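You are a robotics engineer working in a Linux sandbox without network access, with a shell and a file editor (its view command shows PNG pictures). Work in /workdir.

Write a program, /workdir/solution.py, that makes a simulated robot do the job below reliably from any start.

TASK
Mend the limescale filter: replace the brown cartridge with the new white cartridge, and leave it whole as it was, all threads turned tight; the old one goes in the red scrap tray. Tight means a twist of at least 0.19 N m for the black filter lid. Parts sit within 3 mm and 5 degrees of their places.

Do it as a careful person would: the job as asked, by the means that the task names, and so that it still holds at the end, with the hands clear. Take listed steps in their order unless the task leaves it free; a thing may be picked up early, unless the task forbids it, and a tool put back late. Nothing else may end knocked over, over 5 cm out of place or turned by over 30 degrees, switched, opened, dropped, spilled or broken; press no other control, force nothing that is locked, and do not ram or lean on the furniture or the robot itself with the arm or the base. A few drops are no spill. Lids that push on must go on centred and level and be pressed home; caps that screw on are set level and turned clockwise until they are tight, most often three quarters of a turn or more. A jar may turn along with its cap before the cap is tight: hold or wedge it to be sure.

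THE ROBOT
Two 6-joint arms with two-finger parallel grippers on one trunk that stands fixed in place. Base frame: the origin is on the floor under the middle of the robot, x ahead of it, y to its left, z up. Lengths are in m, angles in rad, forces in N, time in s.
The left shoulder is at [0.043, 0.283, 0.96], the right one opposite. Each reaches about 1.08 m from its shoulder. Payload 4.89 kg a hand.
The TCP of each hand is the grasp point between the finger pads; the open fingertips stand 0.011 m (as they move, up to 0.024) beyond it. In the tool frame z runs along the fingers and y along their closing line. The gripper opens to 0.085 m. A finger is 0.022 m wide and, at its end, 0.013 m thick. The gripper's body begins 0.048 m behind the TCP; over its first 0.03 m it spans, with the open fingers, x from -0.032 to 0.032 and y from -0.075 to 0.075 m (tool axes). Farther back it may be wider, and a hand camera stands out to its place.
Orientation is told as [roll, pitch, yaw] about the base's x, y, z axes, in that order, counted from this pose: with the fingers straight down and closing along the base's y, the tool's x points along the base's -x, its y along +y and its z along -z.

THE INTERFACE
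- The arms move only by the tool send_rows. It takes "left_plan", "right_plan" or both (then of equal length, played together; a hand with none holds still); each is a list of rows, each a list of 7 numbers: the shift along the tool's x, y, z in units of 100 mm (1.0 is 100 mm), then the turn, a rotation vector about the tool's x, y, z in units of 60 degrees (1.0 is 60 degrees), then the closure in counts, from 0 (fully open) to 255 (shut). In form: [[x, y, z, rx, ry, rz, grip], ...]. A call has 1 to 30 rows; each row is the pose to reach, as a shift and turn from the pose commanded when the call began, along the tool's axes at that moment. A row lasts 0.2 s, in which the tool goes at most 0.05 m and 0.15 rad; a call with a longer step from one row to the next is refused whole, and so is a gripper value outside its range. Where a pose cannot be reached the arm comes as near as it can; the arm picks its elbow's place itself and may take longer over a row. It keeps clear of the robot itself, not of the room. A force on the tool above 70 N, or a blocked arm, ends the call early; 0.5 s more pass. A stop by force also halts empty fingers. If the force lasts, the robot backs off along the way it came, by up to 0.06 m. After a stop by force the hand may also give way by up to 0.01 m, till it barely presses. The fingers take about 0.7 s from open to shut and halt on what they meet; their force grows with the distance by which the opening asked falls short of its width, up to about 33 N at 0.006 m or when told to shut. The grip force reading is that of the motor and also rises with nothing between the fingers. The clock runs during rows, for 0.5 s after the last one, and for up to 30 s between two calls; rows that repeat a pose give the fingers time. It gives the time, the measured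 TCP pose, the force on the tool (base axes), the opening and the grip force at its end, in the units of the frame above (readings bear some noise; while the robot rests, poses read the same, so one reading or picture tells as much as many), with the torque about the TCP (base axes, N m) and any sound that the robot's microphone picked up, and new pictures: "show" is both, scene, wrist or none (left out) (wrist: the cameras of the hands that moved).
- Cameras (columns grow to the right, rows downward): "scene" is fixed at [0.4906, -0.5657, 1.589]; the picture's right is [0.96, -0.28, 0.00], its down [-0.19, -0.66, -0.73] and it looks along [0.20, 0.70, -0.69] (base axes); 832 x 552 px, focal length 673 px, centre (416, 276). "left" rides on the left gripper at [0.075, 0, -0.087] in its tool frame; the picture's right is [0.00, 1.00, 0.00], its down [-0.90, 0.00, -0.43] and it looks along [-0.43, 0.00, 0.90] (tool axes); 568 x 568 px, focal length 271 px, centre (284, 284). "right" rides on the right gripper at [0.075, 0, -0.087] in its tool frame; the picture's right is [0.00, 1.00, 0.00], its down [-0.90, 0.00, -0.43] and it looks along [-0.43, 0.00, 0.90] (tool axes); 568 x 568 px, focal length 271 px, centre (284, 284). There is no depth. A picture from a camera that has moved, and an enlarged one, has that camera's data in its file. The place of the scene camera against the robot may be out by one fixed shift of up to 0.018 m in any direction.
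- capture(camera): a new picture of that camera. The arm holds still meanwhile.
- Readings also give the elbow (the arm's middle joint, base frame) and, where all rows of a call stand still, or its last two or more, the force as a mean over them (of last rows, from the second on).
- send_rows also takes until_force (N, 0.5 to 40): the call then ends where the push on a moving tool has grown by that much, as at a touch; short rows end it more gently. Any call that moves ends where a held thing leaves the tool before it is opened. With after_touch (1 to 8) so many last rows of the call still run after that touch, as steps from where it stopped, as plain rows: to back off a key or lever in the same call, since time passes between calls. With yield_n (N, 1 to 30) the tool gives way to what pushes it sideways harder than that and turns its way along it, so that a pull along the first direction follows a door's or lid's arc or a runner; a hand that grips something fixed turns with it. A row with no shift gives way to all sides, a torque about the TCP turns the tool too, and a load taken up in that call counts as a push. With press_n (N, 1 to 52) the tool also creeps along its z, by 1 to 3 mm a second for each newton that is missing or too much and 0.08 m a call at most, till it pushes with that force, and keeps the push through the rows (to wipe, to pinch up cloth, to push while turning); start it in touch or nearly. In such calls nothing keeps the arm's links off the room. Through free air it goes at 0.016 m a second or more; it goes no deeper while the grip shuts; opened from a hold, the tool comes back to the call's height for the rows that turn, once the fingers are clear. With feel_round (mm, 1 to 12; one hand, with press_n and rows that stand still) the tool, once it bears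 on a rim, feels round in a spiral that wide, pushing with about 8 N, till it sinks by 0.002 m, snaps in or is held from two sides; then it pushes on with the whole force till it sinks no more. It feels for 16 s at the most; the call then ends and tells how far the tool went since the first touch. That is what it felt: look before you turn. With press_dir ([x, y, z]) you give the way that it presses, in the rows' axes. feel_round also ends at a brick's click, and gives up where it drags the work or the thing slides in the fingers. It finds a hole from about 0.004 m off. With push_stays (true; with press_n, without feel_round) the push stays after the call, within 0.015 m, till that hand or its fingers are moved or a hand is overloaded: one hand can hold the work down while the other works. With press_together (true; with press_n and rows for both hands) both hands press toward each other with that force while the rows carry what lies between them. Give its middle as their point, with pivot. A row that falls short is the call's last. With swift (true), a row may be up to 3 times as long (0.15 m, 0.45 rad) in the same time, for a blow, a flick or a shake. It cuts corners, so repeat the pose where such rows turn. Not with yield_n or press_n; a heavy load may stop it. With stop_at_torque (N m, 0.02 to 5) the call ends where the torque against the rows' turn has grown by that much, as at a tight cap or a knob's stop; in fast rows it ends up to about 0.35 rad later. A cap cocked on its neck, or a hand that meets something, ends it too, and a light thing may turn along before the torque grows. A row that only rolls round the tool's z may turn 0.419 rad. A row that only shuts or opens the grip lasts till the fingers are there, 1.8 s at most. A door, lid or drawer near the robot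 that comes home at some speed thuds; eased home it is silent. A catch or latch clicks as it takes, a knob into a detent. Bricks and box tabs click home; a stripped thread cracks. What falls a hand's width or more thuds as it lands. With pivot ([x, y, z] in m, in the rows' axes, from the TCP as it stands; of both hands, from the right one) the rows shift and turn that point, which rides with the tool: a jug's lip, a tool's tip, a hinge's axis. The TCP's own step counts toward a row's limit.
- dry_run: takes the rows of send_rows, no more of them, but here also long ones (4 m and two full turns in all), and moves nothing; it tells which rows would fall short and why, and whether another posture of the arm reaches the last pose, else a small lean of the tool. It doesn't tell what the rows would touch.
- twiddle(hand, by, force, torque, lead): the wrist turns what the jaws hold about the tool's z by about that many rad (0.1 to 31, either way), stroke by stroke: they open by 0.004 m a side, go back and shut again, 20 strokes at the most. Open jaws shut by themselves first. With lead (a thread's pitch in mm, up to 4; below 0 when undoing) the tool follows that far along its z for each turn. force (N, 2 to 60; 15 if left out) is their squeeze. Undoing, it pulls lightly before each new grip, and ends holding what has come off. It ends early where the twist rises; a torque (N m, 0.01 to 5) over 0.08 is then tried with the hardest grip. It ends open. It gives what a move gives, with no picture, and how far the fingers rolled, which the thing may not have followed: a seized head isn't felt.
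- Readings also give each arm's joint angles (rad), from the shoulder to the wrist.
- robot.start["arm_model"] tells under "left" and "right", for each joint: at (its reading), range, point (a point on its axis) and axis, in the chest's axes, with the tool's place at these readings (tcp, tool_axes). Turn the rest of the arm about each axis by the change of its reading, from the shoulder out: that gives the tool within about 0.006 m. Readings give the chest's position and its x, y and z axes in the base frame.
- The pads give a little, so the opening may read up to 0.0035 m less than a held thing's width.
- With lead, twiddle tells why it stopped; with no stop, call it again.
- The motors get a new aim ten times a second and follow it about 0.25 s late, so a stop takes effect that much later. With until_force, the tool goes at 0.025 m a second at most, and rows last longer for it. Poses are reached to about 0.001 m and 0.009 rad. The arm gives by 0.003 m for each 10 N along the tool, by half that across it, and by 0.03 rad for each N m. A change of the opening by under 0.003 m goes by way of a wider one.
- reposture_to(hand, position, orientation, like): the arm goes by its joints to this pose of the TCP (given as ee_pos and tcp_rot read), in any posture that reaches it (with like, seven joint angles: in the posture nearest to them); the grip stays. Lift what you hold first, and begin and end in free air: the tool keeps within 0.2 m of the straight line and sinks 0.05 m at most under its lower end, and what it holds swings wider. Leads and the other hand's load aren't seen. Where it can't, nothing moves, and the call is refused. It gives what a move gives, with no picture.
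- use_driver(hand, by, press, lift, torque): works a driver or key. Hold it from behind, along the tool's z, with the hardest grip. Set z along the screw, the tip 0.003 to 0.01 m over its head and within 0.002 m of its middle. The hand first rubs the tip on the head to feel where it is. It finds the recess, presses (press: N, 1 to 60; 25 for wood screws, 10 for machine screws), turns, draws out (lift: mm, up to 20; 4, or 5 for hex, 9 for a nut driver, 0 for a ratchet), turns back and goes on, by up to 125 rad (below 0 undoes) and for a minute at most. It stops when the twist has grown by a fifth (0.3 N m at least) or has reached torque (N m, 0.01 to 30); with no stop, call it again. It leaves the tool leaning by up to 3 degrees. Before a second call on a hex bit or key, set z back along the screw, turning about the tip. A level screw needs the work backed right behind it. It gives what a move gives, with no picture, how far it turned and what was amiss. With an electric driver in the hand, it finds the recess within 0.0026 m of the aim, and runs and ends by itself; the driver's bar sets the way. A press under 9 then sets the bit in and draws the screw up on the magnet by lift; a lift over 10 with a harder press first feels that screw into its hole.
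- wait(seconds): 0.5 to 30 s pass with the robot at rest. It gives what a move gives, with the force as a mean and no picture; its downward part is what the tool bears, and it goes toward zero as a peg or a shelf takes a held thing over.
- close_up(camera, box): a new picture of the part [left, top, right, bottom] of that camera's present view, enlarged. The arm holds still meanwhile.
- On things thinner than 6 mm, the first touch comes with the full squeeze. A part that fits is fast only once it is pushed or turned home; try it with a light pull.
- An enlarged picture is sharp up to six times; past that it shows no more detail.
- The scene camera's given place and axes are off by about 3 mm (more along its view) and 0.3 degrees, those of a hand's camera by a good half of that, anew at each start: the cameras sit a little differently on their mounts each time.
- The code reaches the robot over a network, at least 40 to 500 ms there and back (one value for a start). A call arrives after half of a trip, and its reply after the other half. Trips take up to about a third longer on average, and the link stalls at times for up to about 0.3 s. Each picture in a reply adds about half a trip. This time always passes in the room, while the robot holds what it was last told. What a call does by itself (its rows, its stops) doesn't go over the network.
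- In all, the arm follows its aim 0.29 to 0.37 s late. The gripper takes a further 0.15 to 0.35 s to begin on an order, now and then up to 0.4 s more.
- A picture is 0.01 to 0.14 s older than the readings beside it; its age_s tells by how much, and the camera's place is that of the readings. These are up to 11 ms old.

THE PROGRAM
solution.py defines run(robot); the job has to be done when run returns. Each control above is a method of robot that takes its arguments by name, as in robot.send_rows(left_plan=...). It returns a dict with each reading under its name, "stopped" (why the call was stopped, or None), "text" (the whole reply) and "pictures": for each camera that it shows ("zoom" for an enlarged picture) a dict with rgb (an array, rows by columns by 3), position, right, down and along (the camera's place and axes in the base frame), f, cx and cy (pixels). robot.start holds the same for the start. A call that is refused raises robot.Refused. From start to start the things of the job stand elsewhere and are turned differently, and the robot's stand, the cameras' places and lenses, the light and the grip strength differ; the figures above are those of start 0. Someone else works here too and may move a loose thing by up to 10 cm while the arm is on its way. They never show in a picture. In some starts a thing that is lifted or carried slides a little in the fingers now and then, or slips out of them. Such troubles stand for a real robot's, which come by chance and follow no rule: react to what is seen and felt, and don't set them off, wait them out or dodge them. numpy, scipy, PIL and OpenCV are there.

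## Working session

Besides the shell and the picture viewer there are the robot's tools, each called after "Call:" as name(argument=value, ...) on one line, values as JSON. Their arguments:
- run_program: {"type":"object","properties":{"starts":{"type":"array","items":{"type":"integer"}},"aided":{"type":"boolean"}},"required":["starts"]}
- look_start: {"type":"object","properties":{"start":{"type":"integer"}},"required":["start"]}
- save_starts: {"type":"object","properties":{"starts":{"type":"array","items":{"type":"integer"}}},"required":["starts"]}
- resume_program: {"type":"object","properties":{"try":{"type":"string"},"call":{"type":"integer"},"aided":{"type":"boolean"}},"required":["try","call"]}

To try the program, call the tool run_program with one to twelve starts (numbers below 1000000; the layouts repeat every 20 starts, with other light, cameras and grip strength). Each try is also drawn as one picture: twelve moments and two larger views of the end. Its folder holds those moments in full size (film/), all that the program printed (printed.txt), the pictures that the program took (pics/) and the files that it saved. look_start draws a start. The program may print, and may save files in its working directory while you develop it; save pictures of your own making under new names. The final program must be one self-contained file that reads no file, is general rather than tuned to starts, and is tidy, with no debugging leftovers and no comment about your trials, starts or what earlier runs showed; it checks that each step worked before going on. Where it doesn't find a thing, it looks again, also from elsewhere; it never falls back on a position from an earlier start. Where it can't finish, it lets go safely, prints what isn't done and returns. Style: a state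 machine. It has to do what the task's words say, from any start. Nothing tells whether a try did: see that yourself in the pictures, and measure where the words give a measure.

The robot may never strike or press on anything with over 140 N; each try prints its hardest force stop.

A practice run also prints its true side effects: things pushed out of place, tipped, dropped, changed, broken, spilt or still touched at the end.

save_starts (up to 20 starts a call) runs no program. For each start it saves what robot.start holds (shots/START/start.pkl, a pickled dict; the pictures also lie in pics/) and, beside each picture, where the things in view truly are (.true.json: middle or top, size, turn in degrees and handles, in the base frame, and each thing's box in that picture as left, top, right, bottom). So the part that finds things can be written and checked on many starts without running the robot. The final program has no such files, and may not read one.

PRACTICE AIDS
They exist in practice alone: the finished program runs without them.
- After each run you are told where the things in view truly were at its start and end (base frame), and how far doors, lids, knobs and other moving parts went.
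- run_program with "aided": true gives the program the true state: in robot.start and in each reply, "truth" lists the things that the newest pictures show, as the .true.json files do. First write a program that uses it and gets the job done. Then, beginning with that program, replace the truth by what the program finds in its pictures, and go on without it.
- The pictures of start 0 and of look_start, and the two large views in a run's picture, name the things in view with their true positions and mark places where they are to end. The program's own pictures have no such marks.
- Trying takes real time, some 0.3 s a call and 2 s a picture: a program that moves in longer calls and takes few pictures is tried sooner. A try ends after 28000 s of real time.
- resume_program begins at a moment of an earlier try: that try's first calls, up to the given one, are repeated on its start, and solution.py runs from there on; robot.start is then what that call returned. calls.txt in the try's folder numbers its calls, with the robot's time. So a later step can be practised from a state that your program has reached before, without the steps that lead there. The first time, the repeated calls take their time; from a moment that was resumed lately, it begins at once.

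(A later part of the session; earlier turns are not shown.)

```bash
cd /workdir; ls; ls dev runs; wc -l dev/*.py; cat dev/vis.py
```

```text
dev
pics
runs
shots
solution.py
start0
view
dev:
base.py
cal.py
cal2.py
cal3.py
cal4.py
cal5.py
cal6.py
data.py
e1.py
e2.py
e3.py
e4.py
e5.py
lint.py
mont.py
ov.py
t1.py
t2.py
t2b.py
t3.py
t4.py
vis.py

runs:
002_start0
003_start0
004_start0
005_start1
005_start10
005_start11
005_start12
005_start2
005_start3
005_start4
005_start5
005_start6
005_start7
005_start8
005_start9
007_start20
007_start21
007_start22
007_start23
007_start28
007_start33
007_start34
007_start35
007_start36
007_start37
007_start38
007_start39
   58 dev/base.py
   33 dev/cal.py
   28 dev/cal2.py
   22 dev/cal3.py
   16 dev/cal4.py
   33 dev/cal5.py
   18 dev/cal6.py
   20 dev/data.py
   27 dev/e1.py
   31 dev/e2.py
   67 dev/e3.py
   24 dev/e4.py
   54 dev/e5.py
   21 dev/lint.py
   14 dev/mont.py
   16 dev/ov.py
   22 dev/t1.py
   19 dev/t2.py
   19 dev/t2b.py
   11 dev/t3.py
   18 dev/t4.py
  368 dev/vis.py
  939 total
from dataclasses import dataclass
from itertools import combinations

import cv2
import numpy as np
from scipy.spatial.transform import Rotation

UP = np.array([0.0, 0.0, 1.0])

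# A shape is a stack of convex round sections: (colour, [(radius, height), ...]).
HOUSING = (
    ("blue", ((0.036, 0.013), (0.036, 0.028))),
    ("blue", ((0.0315, 0.028), (0.0315, 0.074))),
    ("blue", ((0.027, 0.074), (0.027, 0.091), (0.026, 0.095))),
)
LID = (
    ("dark", ((0.028, 0.0),)),
    ("dark", ((0.033, 0.0), (0.033, 0.020), (0.028, 0.022))),
    ("dark", ((0.028, 0.022), (0.026, 0.047), (0.025, 0.050))),
    ("light", ((0.025, 0.050),)),
)
CARTRIDGE = (
    ("dark", ((0.0205, 0.0), (0.0205, 0.014))),
    (None, ((0.020, 0.014), (0.020, 0.085))),
    ("green", ((0.0207, 0.085), (0.0207, 0.093), (0.0185, 0.095))),
)
LID_SEAT = 0.077
CARTRIDGE_SEAT = 0.025


def raised(shape, by):
    return tuple((colour, tuple((r, h + by) for r, h in rings)) for colour, rings in shape)


CLOSED = HOUSING[:2] + raised(LID[1:], LID_SEAT)
LOADED = HOUSING + raised(((None, ((0.02, 0.07), (0.02, 0.085))), CARTRIDGE[2]), CARTRIDGE_SEAT)


def unit(v):
    return v / np.maximum(np.linalg.norm(v, axis=-1, keepdims=True), 1e-12)


def heading(angle):
    return np.array([np.cos(angle), np.sin(angle), 0.0])


def tool_axes(rpy):
    return Rotation.from_euler("xyz", rpy).as_matrix() * [-1, 1, -1]


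def fingertip(opening):
    return 0.024 - 0.013 * (opening / 0.085) ** 2.3


class View:
    """A hand camera's picture, with the camera's place and the part that the gripper hides."""

    def __init__(self, picture, tcp, axes, opening, mount):
        self.rgb = cv2.GaussianBlur(np.asarray(picture["rgb"], np.float32), (0, 0), 0.7)
        self.position = tcp + axes @ mount
        self.axes = np.array([picture["right"], picture["down"], picture["along"]])
        self.focal = picture["f"]
        self.centre = np.array([picture["cx"], picture["cy"]]) - 0.5
        self.tool = axes
        self.shades = {}
        self.clear = np.ones(self.rgb.shape[:2], np.float32)
        half, tip = opening / 2, fingertip(opening)
        blocks = [[(0.018, y, z) for y in (-0.06, 0.06) for z in (-0.07, -0.049)]]
        for side in (-1, 1):
            pad = [(0.0125, side * (half + y), tip + z) for y in (-0.0015, 0.011) for z in (0.002, -0.04)]
            links = [(0.02, side * y, z) for y, z in ((0.012, -0.06), (half + 0.05, -0.06), (half + 0.03, -0.025))]
            blocks += [pad, pad[1::2] + links]
        for block in blocks:
            corners = np.vstack([block, np.multiply(block, [-1, 1, 1])])
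            hull = cv2.convexHull(self.project(tcp + corners @ axes.T).astype(np.int32))
            cv2.fillConvexPoly(self.clear, hull, 0)
        self.clear[[0, -1]] = self.clear[:, [0, -1]] = 0

    def project(self, points):
        local = (points - self.position) @ self.axes.T
        return self.centre + self.focal * local[..., :2] / np.maximum(local[..., 2:], 0.005)

    def ray(self, pixels):
        flat = (pixels - self.centre) / self.focal
        return unit(flat @ self.axes[:2] + self.axes[2])

    def on_level(self, pixels, z):
        ray = self.ray(pixels)
        return self.position + ray * (z - self.position[2]) / np.minimum(ray[..., 2:], -0.05)

    def shade(self, colour):
        """A picture that is the brighter the more a pixel has of the colour."""
        if colour not in self.shades:
            r, g, b = cv2.split(self.rgb)
            value = np.maximum(np.maximum(r, g), b) + 8
            self.shades[colour] = {
                "green": lambda: (g - np.maximum(r, b)) / value,
                "blue": lambda: (b - np.maximum(r, 2 * g - b)) / value,
                "red": lambda: (r - g - 2 * np.abs(g - b)) / value,
                "brown": lambda: (r - b) / value,
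                "vivid": lambda: (value - 8 - np.minimum(np.minimum(r, g), b)) / value,
                "dark": lambda: -np.log(value),
                "light": lambda: np.log(value),
            }[colour]()
        return self.shades[colour]

    def sample(self, image, points):
        pixels = self.project(points).astype(np.float32)
        grid = pixels.reshape(len(pixels), -1, 2)
        values = cv2.remap(image, grid, None, cv2.INTER_LINEAR, borderMode=cv2.BORDER_REPLICATE)
        return values.reshape(pixels.shape[:-1])

    def blobs(self, colour, least):
        mask = ((self.shade(colour) > least) & (self.clear > 0)).astype(np.uint8)
        contours, _ = cv2.findContours(mask, cv2.RETR_EXTERNAL, cv2.CHAIN_APPROX_NONE)
        return [c[:, 0].astype(float) for c in contours if cv2.contourArea(c) > 12]


@dataclass
class Part:
    """A round part: its shape, the middle of its foot, its axis and how well pictures bear it out."""

    shape: tuple
    foot: np.ndarray
    axis: np.ndarray
    support: float = 0.0

    @property
    def height(self):
        return self.shape[-1][1][-1][1]

    @property
    def middle(self):
        return self.foot + self.axis * self.height / 2

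    @property
    def tilt(self):
        return np.arccos(np.clip(self.axis[2], -1, 1))

    @property
    def lowest(self):
        rings = [ring for _, section in self.shape for ring in section]
        return self.foot[2] + min(h * self.axis[2] - r * np.sin(self.tilt) for r, h in rings)

    def circle(self, count=40):
        across = unit(np.cross(self.axis, [0.6, 0.64, 0.48]))
        turn = np.linspace(0, 2 * np.pi, count, endpoint=False)[:, None]
        return np.cos(turn) * across + np.sin(turn) * np.cross(self.axis, across)

    def outline(self, view, spacing=0.004):
        """Per section: its colour, the visible points of its outline and their outward normals."""
        circle = self.circle()
        eye = (view.position - self.foot) @ self.axis
        hulls = []
        for _, rings in self.shape:
            points = np.vstack([self.foot + self.axis * h + circle * r for r, h in rings])
            pixels = view.project(points).astype(np.float32)
            order = cv2.convexHull(pixels, returnPoints=False)[:, 0]
            hulls.append((points[order], pixels[order]))
        edges = []
        for i, (colour, rings) in enumerate(self.shape):
            if colour is None or len(hulls[i][0]) < 3:
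                continue
            loop = np.vstack([hulls[i][0], hulls[i][0][:1]])
            sight = unit(loop - view.position)
            run = np.r_[0, np.cumsum(np.linalg.norm(np.diff(sight, axis=0), axis=1))]
            at = np.arange(0, run[-1], spacing / np.linalg.norm(loop[0] - view.position))
            k = np.searchsorted(run, at, "right") - 1
            step = loop[k + 1] - loop[k]
            points = loop[k] + step * ((at - run[k]) / (run[k + 1] - run[k]))[:, None]
            normals = unit(np.cross(step, points - view.position))
            keep = np.ones(len(points), bool)
            probes = view.project(points + normals * 0.0015)
            if len(rings) == 1:
                facing = eye < 0 if i == 0 else eye > self.height
                keep &= facing & np.any([inside(pixels, probes) for _, pixels in hulls], axis=0)
            for j, (other, others) in enumerate(self.shape):
                in_front = (j > i) == (eye > (rings[-1][1] if j > i else rings[0][1]))
                if j != i and min(len(rings), len(others)) > 1 and (other == colour or in_front):
                    keep &= ~inside(hulls[j][1], probes)
            edges.append((colour, points[keep], normals[keep]))
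        return edges


def inside(hull, pixels):
    sides = np.roll(hull, -1, axis=0) - hull
    to = pixels[:, None] - hull
    return (sides[:, 0] * to[..., 1] - sides[:, 1] * to[..., 0] >= 0).all(axis=1)


CONTRAST = {"green": 0.25, "blue": 0.25, "dark": 0.2, "light": 0.15}


def agreement(part, views, moves, blur):
    """How well the outline lies on edges of its colour after each small move (shift, turn)."""
    total, count, whole = np.zeros(len(moves)), 0, 1
    for view in views:
        gap = max(blur, 0.0007, 1.2 * np.linalg.norm(part.middle - view.position) / view.focal)
        edges = part.outline(view)
        whole = max(whole, sum(len(points) for _, points, _ in edges))
        for colour, points, normals in edges:
            clear = view.sample(view.clear, points) > 0.99 if len(points) else []
            if np.any(clear):
                points, normals = points[clear], normals[clear]
                moved = points + moves[:, None, :3] + np.cross(moves[:, None, 3:], points - part.middle)
                shade = view.shade(colour)
                step = view.sample(shade, moved - normals * gap) - view.sample(shade, moved + normals * gap)
                total += np.tanh(step / CONTRAST[colour]).sum(axis=1)
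                count += len(points)
    return total / max(count, 0.85 * whole)


def fit(part, views, shift, rise=0.0, turn=0.0, rounds=7):
    """Moves a part onto its outline in the views, by about as much as shift, rise and turn allow."""
    dice = np.random.default_rng(0)
    prior = np.array([shift, shift, rise, turn, turn, turn])
    spread, gone = np.eye(6), np.zeros(6)
    for _ in range(rounds):
        steps = dice.standard_normal((240, 6)) @ spread.T
        steps[0] = 0
        blur = 0.3 * np.linalg.norm(spread[:2] * shift, 2)
        score = agreement(part, views, steps * prior, blur) - 0.006 * ((gone + steps) ** 2) @ (prior > 0)
        best = steps[np.argsort(-score)[:16]]
        step = np.average(best, axis=0, weights=1 / np.arange(1, 17))
        spread = np.linalg.cholesky(0.8 * np.cov(best.T) + 0.12 * spread @ spread.T)
        gone += step
        axis = Rotation.from_rotvec(step[3:] * turn).apply(part.axis)
        part = Part(part.shape, part.middle + step[:3] * prior[:3] - axis * part.height / 2, axis)
    part.support = agreement(part, views, np.zeros((1, 6)), 0)[0]
    return part


def best_fit(guesses, views, shift, rise, turn):
    """Tries every guess briefly and the most promising ones in full."""
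    brief = sorted((fit(g, views, shift, 0, turn / 2, 3) for g in guesses), key=lambda part: -part.support)
    return max((fit(g, views, shift / 2, rise, turn, 8) for g in brief[:3]), key=lambda part: part.support)


def resting(shape, point, height, axis, level):
    """The part on the given level whose axis has the point at that height from its foot."""
    part = Part(shape, point - axis * height, axis)
    part.foot = part.foot + UP * (level - part.lowest)
    return part


def find_closed_filter(views):
    """The closed filter at whatever height, from blue patches that two views share."""
    rays = [[view.ray(blob.mean(axis=0)) for blob in view.blobs("blue", 0.25)] for view in views]
    guesses = []
    for (one, firsts), (two, seconds) in combinations(zip(views, rays), 2):
        for pair in ((a, b) for a in firsts for b in seconds):
            lengths = np.linalg.lstsq(np.c_[pair[0], -pair[1]], two.position - one.position, rcond=None)[0]
            a, b = one.position + lengths[0] * pair[0], two.position + lengths[1] * pair[1]
            if lengths.min() > 0.1 and np.linalg.norm(a - b) < 0.03:
                guesses.append(fit(Part(CLOSED, (a + b) / 2 - UP * 0.02, UP), views, 0.012, 0.02, 0, 4))
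    return best_fit(guesses, views, 0.006, 0.006, 0) if guesses else None


def find_cartridges(views, level):
    """Cartridges in any attitude, each found from its green cap."""
    found = []
    for view in views:
        for blob in view.blobs("green", 0.18):
            rays = view.ray(blob)
            sight = unit(rays.mean(axis=0))
            cap = view.position + sight * 0.041 / np.sqrt(2 - 2 * (rays @ rays.T).min())
            known = any(np.linalg.norm(np.cross(part.foot + part.axis * 0.09 - cap, sight)) < 0.015 for part in found)
            if known or not level - 0.1 < cap[2] < level + 0.2:
                continue
            long_way = np.linalg.eigh(np.cov(view.on_level(blob, level)[:, :2].T))[1][:, 1]
            turns = np.arctan2(long_way[1], long_way[0]) + np.arange(16) * np.pi / 8
            guesses = [Part(CARTRIDGE, cap - UP * 0.09, UP)]
            for axis in [UP, -UP] + [heading(turn) for turn in turns]:
                z = resting(CARTRIDGE, cap, 0.09, axis, level + 0.003).foot[2] + axis[2] * 0.09
                guesses.append(Part(CARTRIDGE, view.on_level(blob.mean(axis=0), z) - axis * 0.09, axis))
            part = best_fit(guesses, views, 0.005, 0.005, 0.14)
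            beyond = np.linalg.norm(np.cross(rays, part.foot + part.axis * 0.09 - view.position), axis=1) > 0.027
            if part.support > 0.4 and beyond.mean() < 0.1:
                found.append(part)
    return sorted(found, key=lambda part: -part.support)


def brownness(part, views):
    """How brown the pleats under a cartridge's cap are."""
    circle = part.circle()
    values = []
    for view in views:
        facing = circle[circle @ unit(view.position - part.middle) > 0]
        facing = facing[np.argsort(-facing @ (view.position - part.middle))[:9]]
        points = np.vstack([part.foot + part.axis * (part.height - d) + facing * 0.02 for d in (0.015, 0.019, 0.023)])
        values += list(view.sample(view.shade("brown"), points)[view.sample(view.clear, points) > 0.99])
    return np.median(values) if values else np.nan


def blackness(part, views):
    """The share of a part's surface that is colourless and darker than most of the picture."""
    circle = part.circle()
    points = np.vstack([part.middle + circle * r + part.axis * h for r in (0.008, 0.02) for h in (-0.018, 0, 0.018)])
    black = []
    for view in views:
        usual = np.median(view.shade("light")[view.clear > 0])
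        plain = (view.sample(view.shade("light"), points) < usual) & (view.sample(view.shade("vivid"), points) < 0.3)
        black += list(plain[view.sample(view.clear, points) > 0.99])
    return np.mean(black) if black else 0.0


def top_view(view, image, centre, z, span, cell):
    """The image as seen from straight above on the level z, and the place of each of its cells."""
    steps = np.arange(-span, span + cell / 2, cell)
    places = np.stack(np.meshgrid(centre[0] + steps, centre[1] + steps, [z], indexing="ij"), -1)[:, :, 0]
    return view.sample(image, places), places


def find_lids(views, level, centre, span):
    """Lids in any attitude, each found from a dark round patch."""
    axes = [UP, -UP] + [heading(a) * 0.97 - UP * 0.24 for a in np.arange(8) * np.pi / 4]
    seeds = []
    for view in views:
        dark, places = top_view(view, view.shade("dark"), centre, level + 0.028, span, 0.003)
        clear, _ = top_view(view, view.clear, centre, level + 0.028, span, 0.003)
        dark = cv2.GaussianBlur(dark, (0, 0), 0.8)
        roundness = 0
        for way in (heading(a)[:2] for a in np.arange(16) * np.pi / 8):
            inner, outer = (np.roll(dark, np.rint(way * r).astype(int), (0, 1)) for r in (8, 13))
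            roundness = roundness + np.tanh((inner - outer) / 0.15) / 16
        roundness *= cv2.erode(clear, np.ones((13, 13))) > 0.99
        peaks = (roundness == cv2.dilate(roundness, np.ones((13, 13)))) & (roundness > 0.4)
        seeds += zip(roundness[peaks], places[peaks])
    found = []
    for _, place in sorted(seeds, key=lambda seed: -seed[0]):
        if len(found) < 5 and all(np.linalg.norm(place - part.middle) > 0.025 for part in found):
            guesses = [resting(LID, place, 0.025, unit(axis), level + 0.002) for axis in axes]
            lid = best_fit(guesses, views, 0.007, 0.003, 0.15)
            lid.support *= blackness(lid, views)
            found.append(lid)
    return sorted(found, key=lambda part: -part.support)


def find_tray(views, level):
    """The corners of the red tray's rim, from the view that shows most of it."""
    best, most = None, 0.012
    for view in views:
        for blob in view.blobs("red", 0.22):
            rim = view.on_level(blob, level + 0.035)[:, :2].astype(np.float32)
            box, area = cv2.minAreaRect(rim), cv2.contourArea(cv2.convexHull(rim))
            if area > most and 0.11 < min(box[1]) and max(box[1]) < 0.23:
                best, most = cv2.boxPoints(box), area
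    return best


def free_room(views, housing):
    """Places on the counter round the housing, and how far each is from anything else."""
    cell = 0.004
    edges, seen = [], []
    for view in views:
        colour, places = top_view(view, view.shade("vivid"), housing, housing[2], 0.45, cell)
        light, _ = top_view(view, cv2.GaussianBlur(view.shade("light"), (0, 0), 0.8), housing, housing[2], 0.45, cell)
        clear, _ = top_view(view, view.clear, housing, housing[2], 0.45, cell)
        sharp = np.abs(light - cv2.GaussianBlur(light, (0, 0), 1.5))
        edges.append(cv2.dilate(((sharp > 0.035) | (colour > 0.35)).astype(np.uint8), np.ones((3, 3))) > 0)
        seen.append(clear > 0.99)
    taken = np.all(np.array(edges) | ~np.array(seen), axis=0)
    ahead = places[:, 0, 0]
    front = ahead[(taken.mean(axis=1) > 0.85) & (ahead < housing[0] - 0.05)].max(initial=housing[0] - 0.25)
    taken[ahead <= front] = True
    taken[np.linalg.norm(places - housing, axis=2) < 0.085] = True
    room = cv2.distanceTransform(np.pad(~taken, 1).astype(np.uint8), cv2.DIST_L2, 5)[1:-1, 1:-1] * cell
    return places, room
```

```bash
cd /workdir; cat dev/base.py; echo ------; cat dev/e3.py; echo -----; cat dev/lint.py; echo ----; cat dev/data.py dev/ov.py
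```

```text
import numpy as np, cv2, time, pickle
from scipy.spatial.transform import Rotation as Rot
R0=np.diag([-1.,1.,-1.])
def rot(rpy): return Rot.from_euler('xyz',rpy).as_matrix()@R0
def tool(yaw,lean=0.): return Rot.from_euler('z',yaw).as_matrix()@Rot.from_euler('y',-lean).as_matrix()@R0
SH={'left':np.array([0.06,0.42]),'right':np.array([0.06,-0.42])}
def radial(h,p):
    d=np.asarray(p[:2])-SH[h]; return np.arctan2(d[1],d[0])+(1 if h=='left' else -1)*np.arcsin(0.134/np.hypot(*d))
def ease(L):
    n=int(np.ceil(L))
    while True:
        n=max(n,1)
        w=np.minimum(1,np.minimum(np.arange(1,n+1)/2.,np.arange(n,0,-1)/3.))
        if w.sum()>=L: return np.cumsum(w)/w.sum()
        n+=1
class B:
    def __init__(s,robot):
        s.r=robot; s.last=robot.start; s.grip={'left':0,'right':0}; s.cmd={}; s.t0=time.time()
        for h in SH: s.sync(h)
    def pose(s,h): return np.array(s.last[h+'_ee_pos']),rot(s.last[h+'_tcp_rot'])
    def sync(s,h): s.cmd[h]=s.pose(h)
    def call(s,name,**k):
        o=getattr(s.r,name)(**k)
        if 'left_ee_pos' in o: s.last=o
        return o
    def send(s,h,rows,tag,**k):
        o=s.call('send_rows',**{h+'_plan':[[float(x) for x in r[:6]]+[s.grip[h]] for r in rows]},**k)
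        p,R=s.cmd[h]; r=np.array(rows[-1][:6])
        s.cmd[h]=(p+R@r[:3]/10,R@Rot.from_rotvec(r[3:]*np.pi/3).as_matrix())
        if o['stopped'] or 'press_n' in k or 'yield_n' in k: s.sync(h)
        s.say(h,o,tag)
        return o
    def go(s,h,p,R=None,step=0.045,hold=1,**k):
        p0,Rc=s.cmd[h]
        if R is None: R=Rc
        d=Rc.T@(np.array(p)-p0); w=Rot.from_matrix(Rc.T@R).as_rotvec()
        f=list(ease(max(np.linalg.norm(d)/step,np.linalg.norm(w)/0.145)))+[1]*hold
        if len(f)>30:
            s.go(h,(p0+p)/2,Rc@Rot.from_rotvec(w/2).as_matrix(),step,0); return s.go(h,p,R,step,hold,**k)
        return s.send(h,[[*(d*a*10),*(w*a*3/np.pi)] for a in f],'go '+str(np.round(p,4).tolist()),**k)
    def roll(s,h,a,dz=0.,step=0.41,hold=0,**k):
        f=list(ease(abs(a)/step))+[1]*hold
        return s.send(h,[[0,0,dz*x*10,0,0,a*x*3/np.pi] for x in f],'roll %.2f'%a,**k)
    def say(s,h,o,t):
        print(h[0],t,'| t',o['time_s'],'rt %.0f'%(time.time()-s.t0),o[h+'_ee_pos'],o[h+'_tcp_rot'],'F',o.get(h+'_mean force',o[h+'_ft_force']),'M',o[h+'_moment'],'w',o[h+'_grip_width'],o[h+'_gripper_force'],'q4,7',o[h+'_joint angles'][3::3],'stop',o['stopped'])
        for l in o['text'].split('\n'):
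            if not l.startswith(('left','right','chest','time_s','stopped')): print('     >',l)
    def setgrip(s,h,g,n=1,**k):
        s.grip[h]=g
        return s.send(h,[[0]*6]*n,'grip %d'%g,**k)
def counts(w): return int(round(255*(1-w/0.085)))
def truth(o,name):
    return [x for x in o['truth'] if x['name']==name]
def tr(o):
    print('     T',[(t['name'].split()[-1 if 'cartr' not in t['name'] else 0],t['centre'],t['yaw'],t['tilt']) for t in o.get('truth',[]) if any(k in t['name'] for k in ('cartridge','housing','lid')) and 'centre' in t])
def proj(c,P):
    d=np.asarray(P,float)-c['position']; z=d@c['along']
    return np.stack([c['cx']+c['f']*(d@c['right'])/z,c['cy']+c['f']*(d@c['down'])/z],-1)
------
def run(robot):
    b=B(robot)
    H=np.array(truth(robot.start,'black filter lid')[0]['centre'][:2]); W=np.array(truth(robot.start,'white cartridge')[0]['centre'])
    T=np.array(truth(robot.start,'red scrap tray')[0]['centre'])
    h='right'; psi=radial(h,H)
    b.go('left',[0.5,0.42,1.15],tool(0))
    b.go(h,[*H,1.02],tool(psi))
    b.roll(h,2.62)
    z=0.962
    b.go(h,[*H,z],tool(psi-2.62),show='wrist')
    for k in range(6):
        b.setgrip(h,255)
        try: o=b.roll(h,-5.236,dz=-0.0025,hold=2,show='wrist')
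        except robot.Refused as e:
            print('refused',e); o=b.roll(h,-5.236,hold=2,show='wrist')
        tr(o); z+=0.0025
        if k>=2:
            p,R=b.cmd[h]
            o=b.go(h,p+[0,0,0.005],R,step=0.002,hold=3,show='wrist'); tr(o)
            if o['right_mean force'][2]>-3: break
            b.go(h,p,R)
        b.setgrip(h,counts(0.072))
        b.roll(h,5.236)
    p,R=b.cmd[h]
    b.go(h,[*H,1.02],R,until_force=8)
    b.roll(h,2.62,show='wrist')
    S=np.array([0.74,-0.40])
    b.go(h,[*S,1.02],tool(radial(h,S)))
    b.go(h,[*S,0.90]); o=b.go(h,[*S,0.87],step=0.004,until_force=4,show='wrist'); tr(o)
    b.setgrip(h,0); o=b.go(h,[*S,1.0],show='both'); tr(o)
    b.go(h,[0.6,-0.4,1.1],tool(0))
    h='left'; R=tool(radial(h,H),0.35)
    b.go(h,[*H,1.03],R,show='wrist')
    b.go(h,[*H,0.963],R,show='wrist')
    b.setgrip(h,255,show='wrist')
    o=b.go(h,[*H,1.05],R,step=0.02,show='wrist'); tr(o)
    b.go(h,[*T[:2],1.05],tool(radial(h,T),0.35),show='wrist')
    b.go(h,[*T[:2],0.96]); o=b.go(h,[*T[:2],0.93],step=0.004,until_force=4,show='wrist'); tr(o)
    b.setgrip(h,0); o=b.go(h,[*T[:2],1.05],show='both'); tr(o)
    b.go('left',[0.5,0.42,1.15],tool(0))
    h='right'
    o=b.go(h,[*H,1.02],tool(radial(h,H)),show='wrist'); tr(o)
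    robot.close_up(camera='right',box=[214,180,354,320])
    R=tool(radial(h,W),0.0)
    o=b.go(h,[*W[:2],1.02],R,show='wrist'); tr(o)
    b.go(h,[*W[:2],W[2]+0.0475+0.003],R,show='wrist')
    b.setgrip(h,255,show='wrist')
    o=b.go(h,[*W[:2],1.045],R,step=0.02,show='wrist'); tr(o)
    o=b.go(h,[*H,1.045],tool(radial(h,H)),show='wrist'); tr(o)
    o=b.go(h,[*H,0.95],step=0.005,until_force=5,show='wrist'); tr(o)
    b.setgrip(h,0); o=b.go(h,[*H,1.02],show='wrist'); tr(o)
    o=b.go(h,[*S,1.0],tool(radial(h,S)),show='wrist'); tr(o)
    L=truth(o,'black filter lid')[0]['centre']
    b.go(h,[*L[:2],L[2]+0.022]); o=b.setgrip(h,255,show='wrist'); tr(o)
    b.go(h,[*L[:2],1.02]); o=b.go(h,[*H,1.02],tool(psi),show='wrist'); tr(o)
    b.roll(h,-2.62)
    o=b.go(h,[*H,0.95],step=0.005,until_force=5,show='wrist'); tr(o)
    for k in range(6):
        if k<3:
            o=b.roll(h,5.236,dz=0.0025,hold=2,stop_at_torque=0.15,show='wrist'); tr(o)
        else:
            o=b.roll(h,5.236,dz=0.0025,step=0.2,hold=0,stop_at_torque=0.15,show='wrist'); tr(o)
        if o['stopped']: break
        b.setgrip(h,counts(0.072)); b.roll(h,-5.236); b.setgrip(h,255)
    for k in range(10):
        o=b.roll(h,0.03,hold=2,show='wrist' if k%3==0 else 'none'); tr(o)
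    b.setgrip(h,0); o=b.go(h,[*H,1.02],show='both'); tr(o)
-----
import sys,symtable,builtins,ast
src=open(sys.argv[1]).read(); top=symtable.symtable(src,'x','exec')
known={s.get_name() for s in top.get_symbols() if s.is_assigned() or s.is_imported() or s.is_namespace()}|set(dir(builtins))
used=set()
def walk(t):
    for s in t.get_symbols():
        if s.is_global() and s.is_referenced():
            used.add(s.get_name())
            if s.get_name() not in known: print('UNDEFINED',s.get_name(),'in',t.get_name())
        if t.get_type()==symtable.SymbolTableType.FUNCTION and s.is_local() and not s.is_referenced() and not s.is_parameter() and not s.get_name().startswith('_') and '-u' in sys.argv and not any(s.get_name() in [x.get_name() for x in c.get_symbols()] for c in t.get_children()): print('unused local',s.get_name(),'in',t.get_name())
    for c in t.get_children(): walk(c)
walk(top)
tree=ast.parse(src)
stored={n.attr for n in ast.walk(tree) if isinstance(n,ast.Attribute) and isinstance(n.ctx,ast.Store)}|{n.name for n in ast.walk(tree) if isinstance(n,ast.FunctionDef)}|{n.target.id for n in ast.walk(tree) if isinstance(n,ast.AnnAssign)}
loaded={n.attr for n in ast.walk(tree) if isinstance(n,ast.Attribute) and isinstance(n.ctx,ast.Load)}
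for n in ast.walk(tree):
    if isinstance(n,ast.Attribute) and isinstance(n.value,ast.Name) and n.value.id=='self' and n.attr not in stored: print('NO ATTR',n.attr,n.lineno)
if '-u' in sys.argv:
    print('unused globals',sorted(known-set(dir(builtins))-used-{'run'}))
    print('unused attrs',sorted(stored-loaded-used))
print('lint done')
----
import pickle,glob,json,numpy as np
from PIL import Image
def load(d):
    """records: dict(tag, world, cam, pic, hands, file)"""
    L=pickle.load(open(d+'/truth.pkl','rb'))
    js=[(f,json.load(open(f))) for f in sorted(glob.glob(d+'/pics/*.json')) if 'true' not in f]
    out=[];used=set()
    for tag,w,cams,hands in L:
        for c,p in cams.items():
            for f,j in js:
                if f in used or not f.endswith(c+'.json'): continue
                if 'position' in j and np.allclose(j['position'],p['position'],atol=2e-4) and abs(j['cx']-p['cx'])<0.6:
                    used.add(f); pic=dict(p)
                    hand=c if c in('left','right') else None
                    if c=='zoom': hand=min(hands,key=lambda h:np.linalg.norm(np.array(hands[h][0])-p['position']))
                    out.append(dict(tag=tag,world=w,cam=c,hand=hand,pic=pic,hands=hands,file=f[:-5]+'.png',start=d.split('start')[-1])); break
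    return out
def pic(r):
    p=dict(r['pic']); p['rgb']=np.array(Image.open(r['file']).convert('RGB')); return p
def all7(): return [load(d) for d in sorted(glob.glob('runs/007_*'))]
import numpy as np,cv2
from data import *
def mkview(V,r,bias=np.zeros(3)):
    p,rp,w=r['hands'][r['hand']]
    return V.View(pic(r),np.array(p),V.tool_axes(rp),w,bias+np.array([0.075,0,-0.087]))
def draw(v,parts,mask=True,k=1):
    im=np.clip(v.rgb,0,255).astype(np.uint8).copy()
    if mask: im[...,0]=np.where(v.clear<1,np.minimum(im[...,0].astype(int)+60,255),im[...,0])
    im=cv2.resize(im,None,fx=k,fy=k,interpolation=cv2.INTER_CUBIC)
    for P in parts:
        for e in P.outline(v):
            c,pts,n=e[:3]
            for a,b in zip(v.project(pts),v.project(pts+n*0.002)):
                a=(a+.5)*k-.5;b=(b+.5)*k-.5
                cv2.line(im,tuple((a*16).astype(int)),tuple((b*16).astype(int)),(255,255,0),1,cv2.LINE_AA,4)
    return im
```

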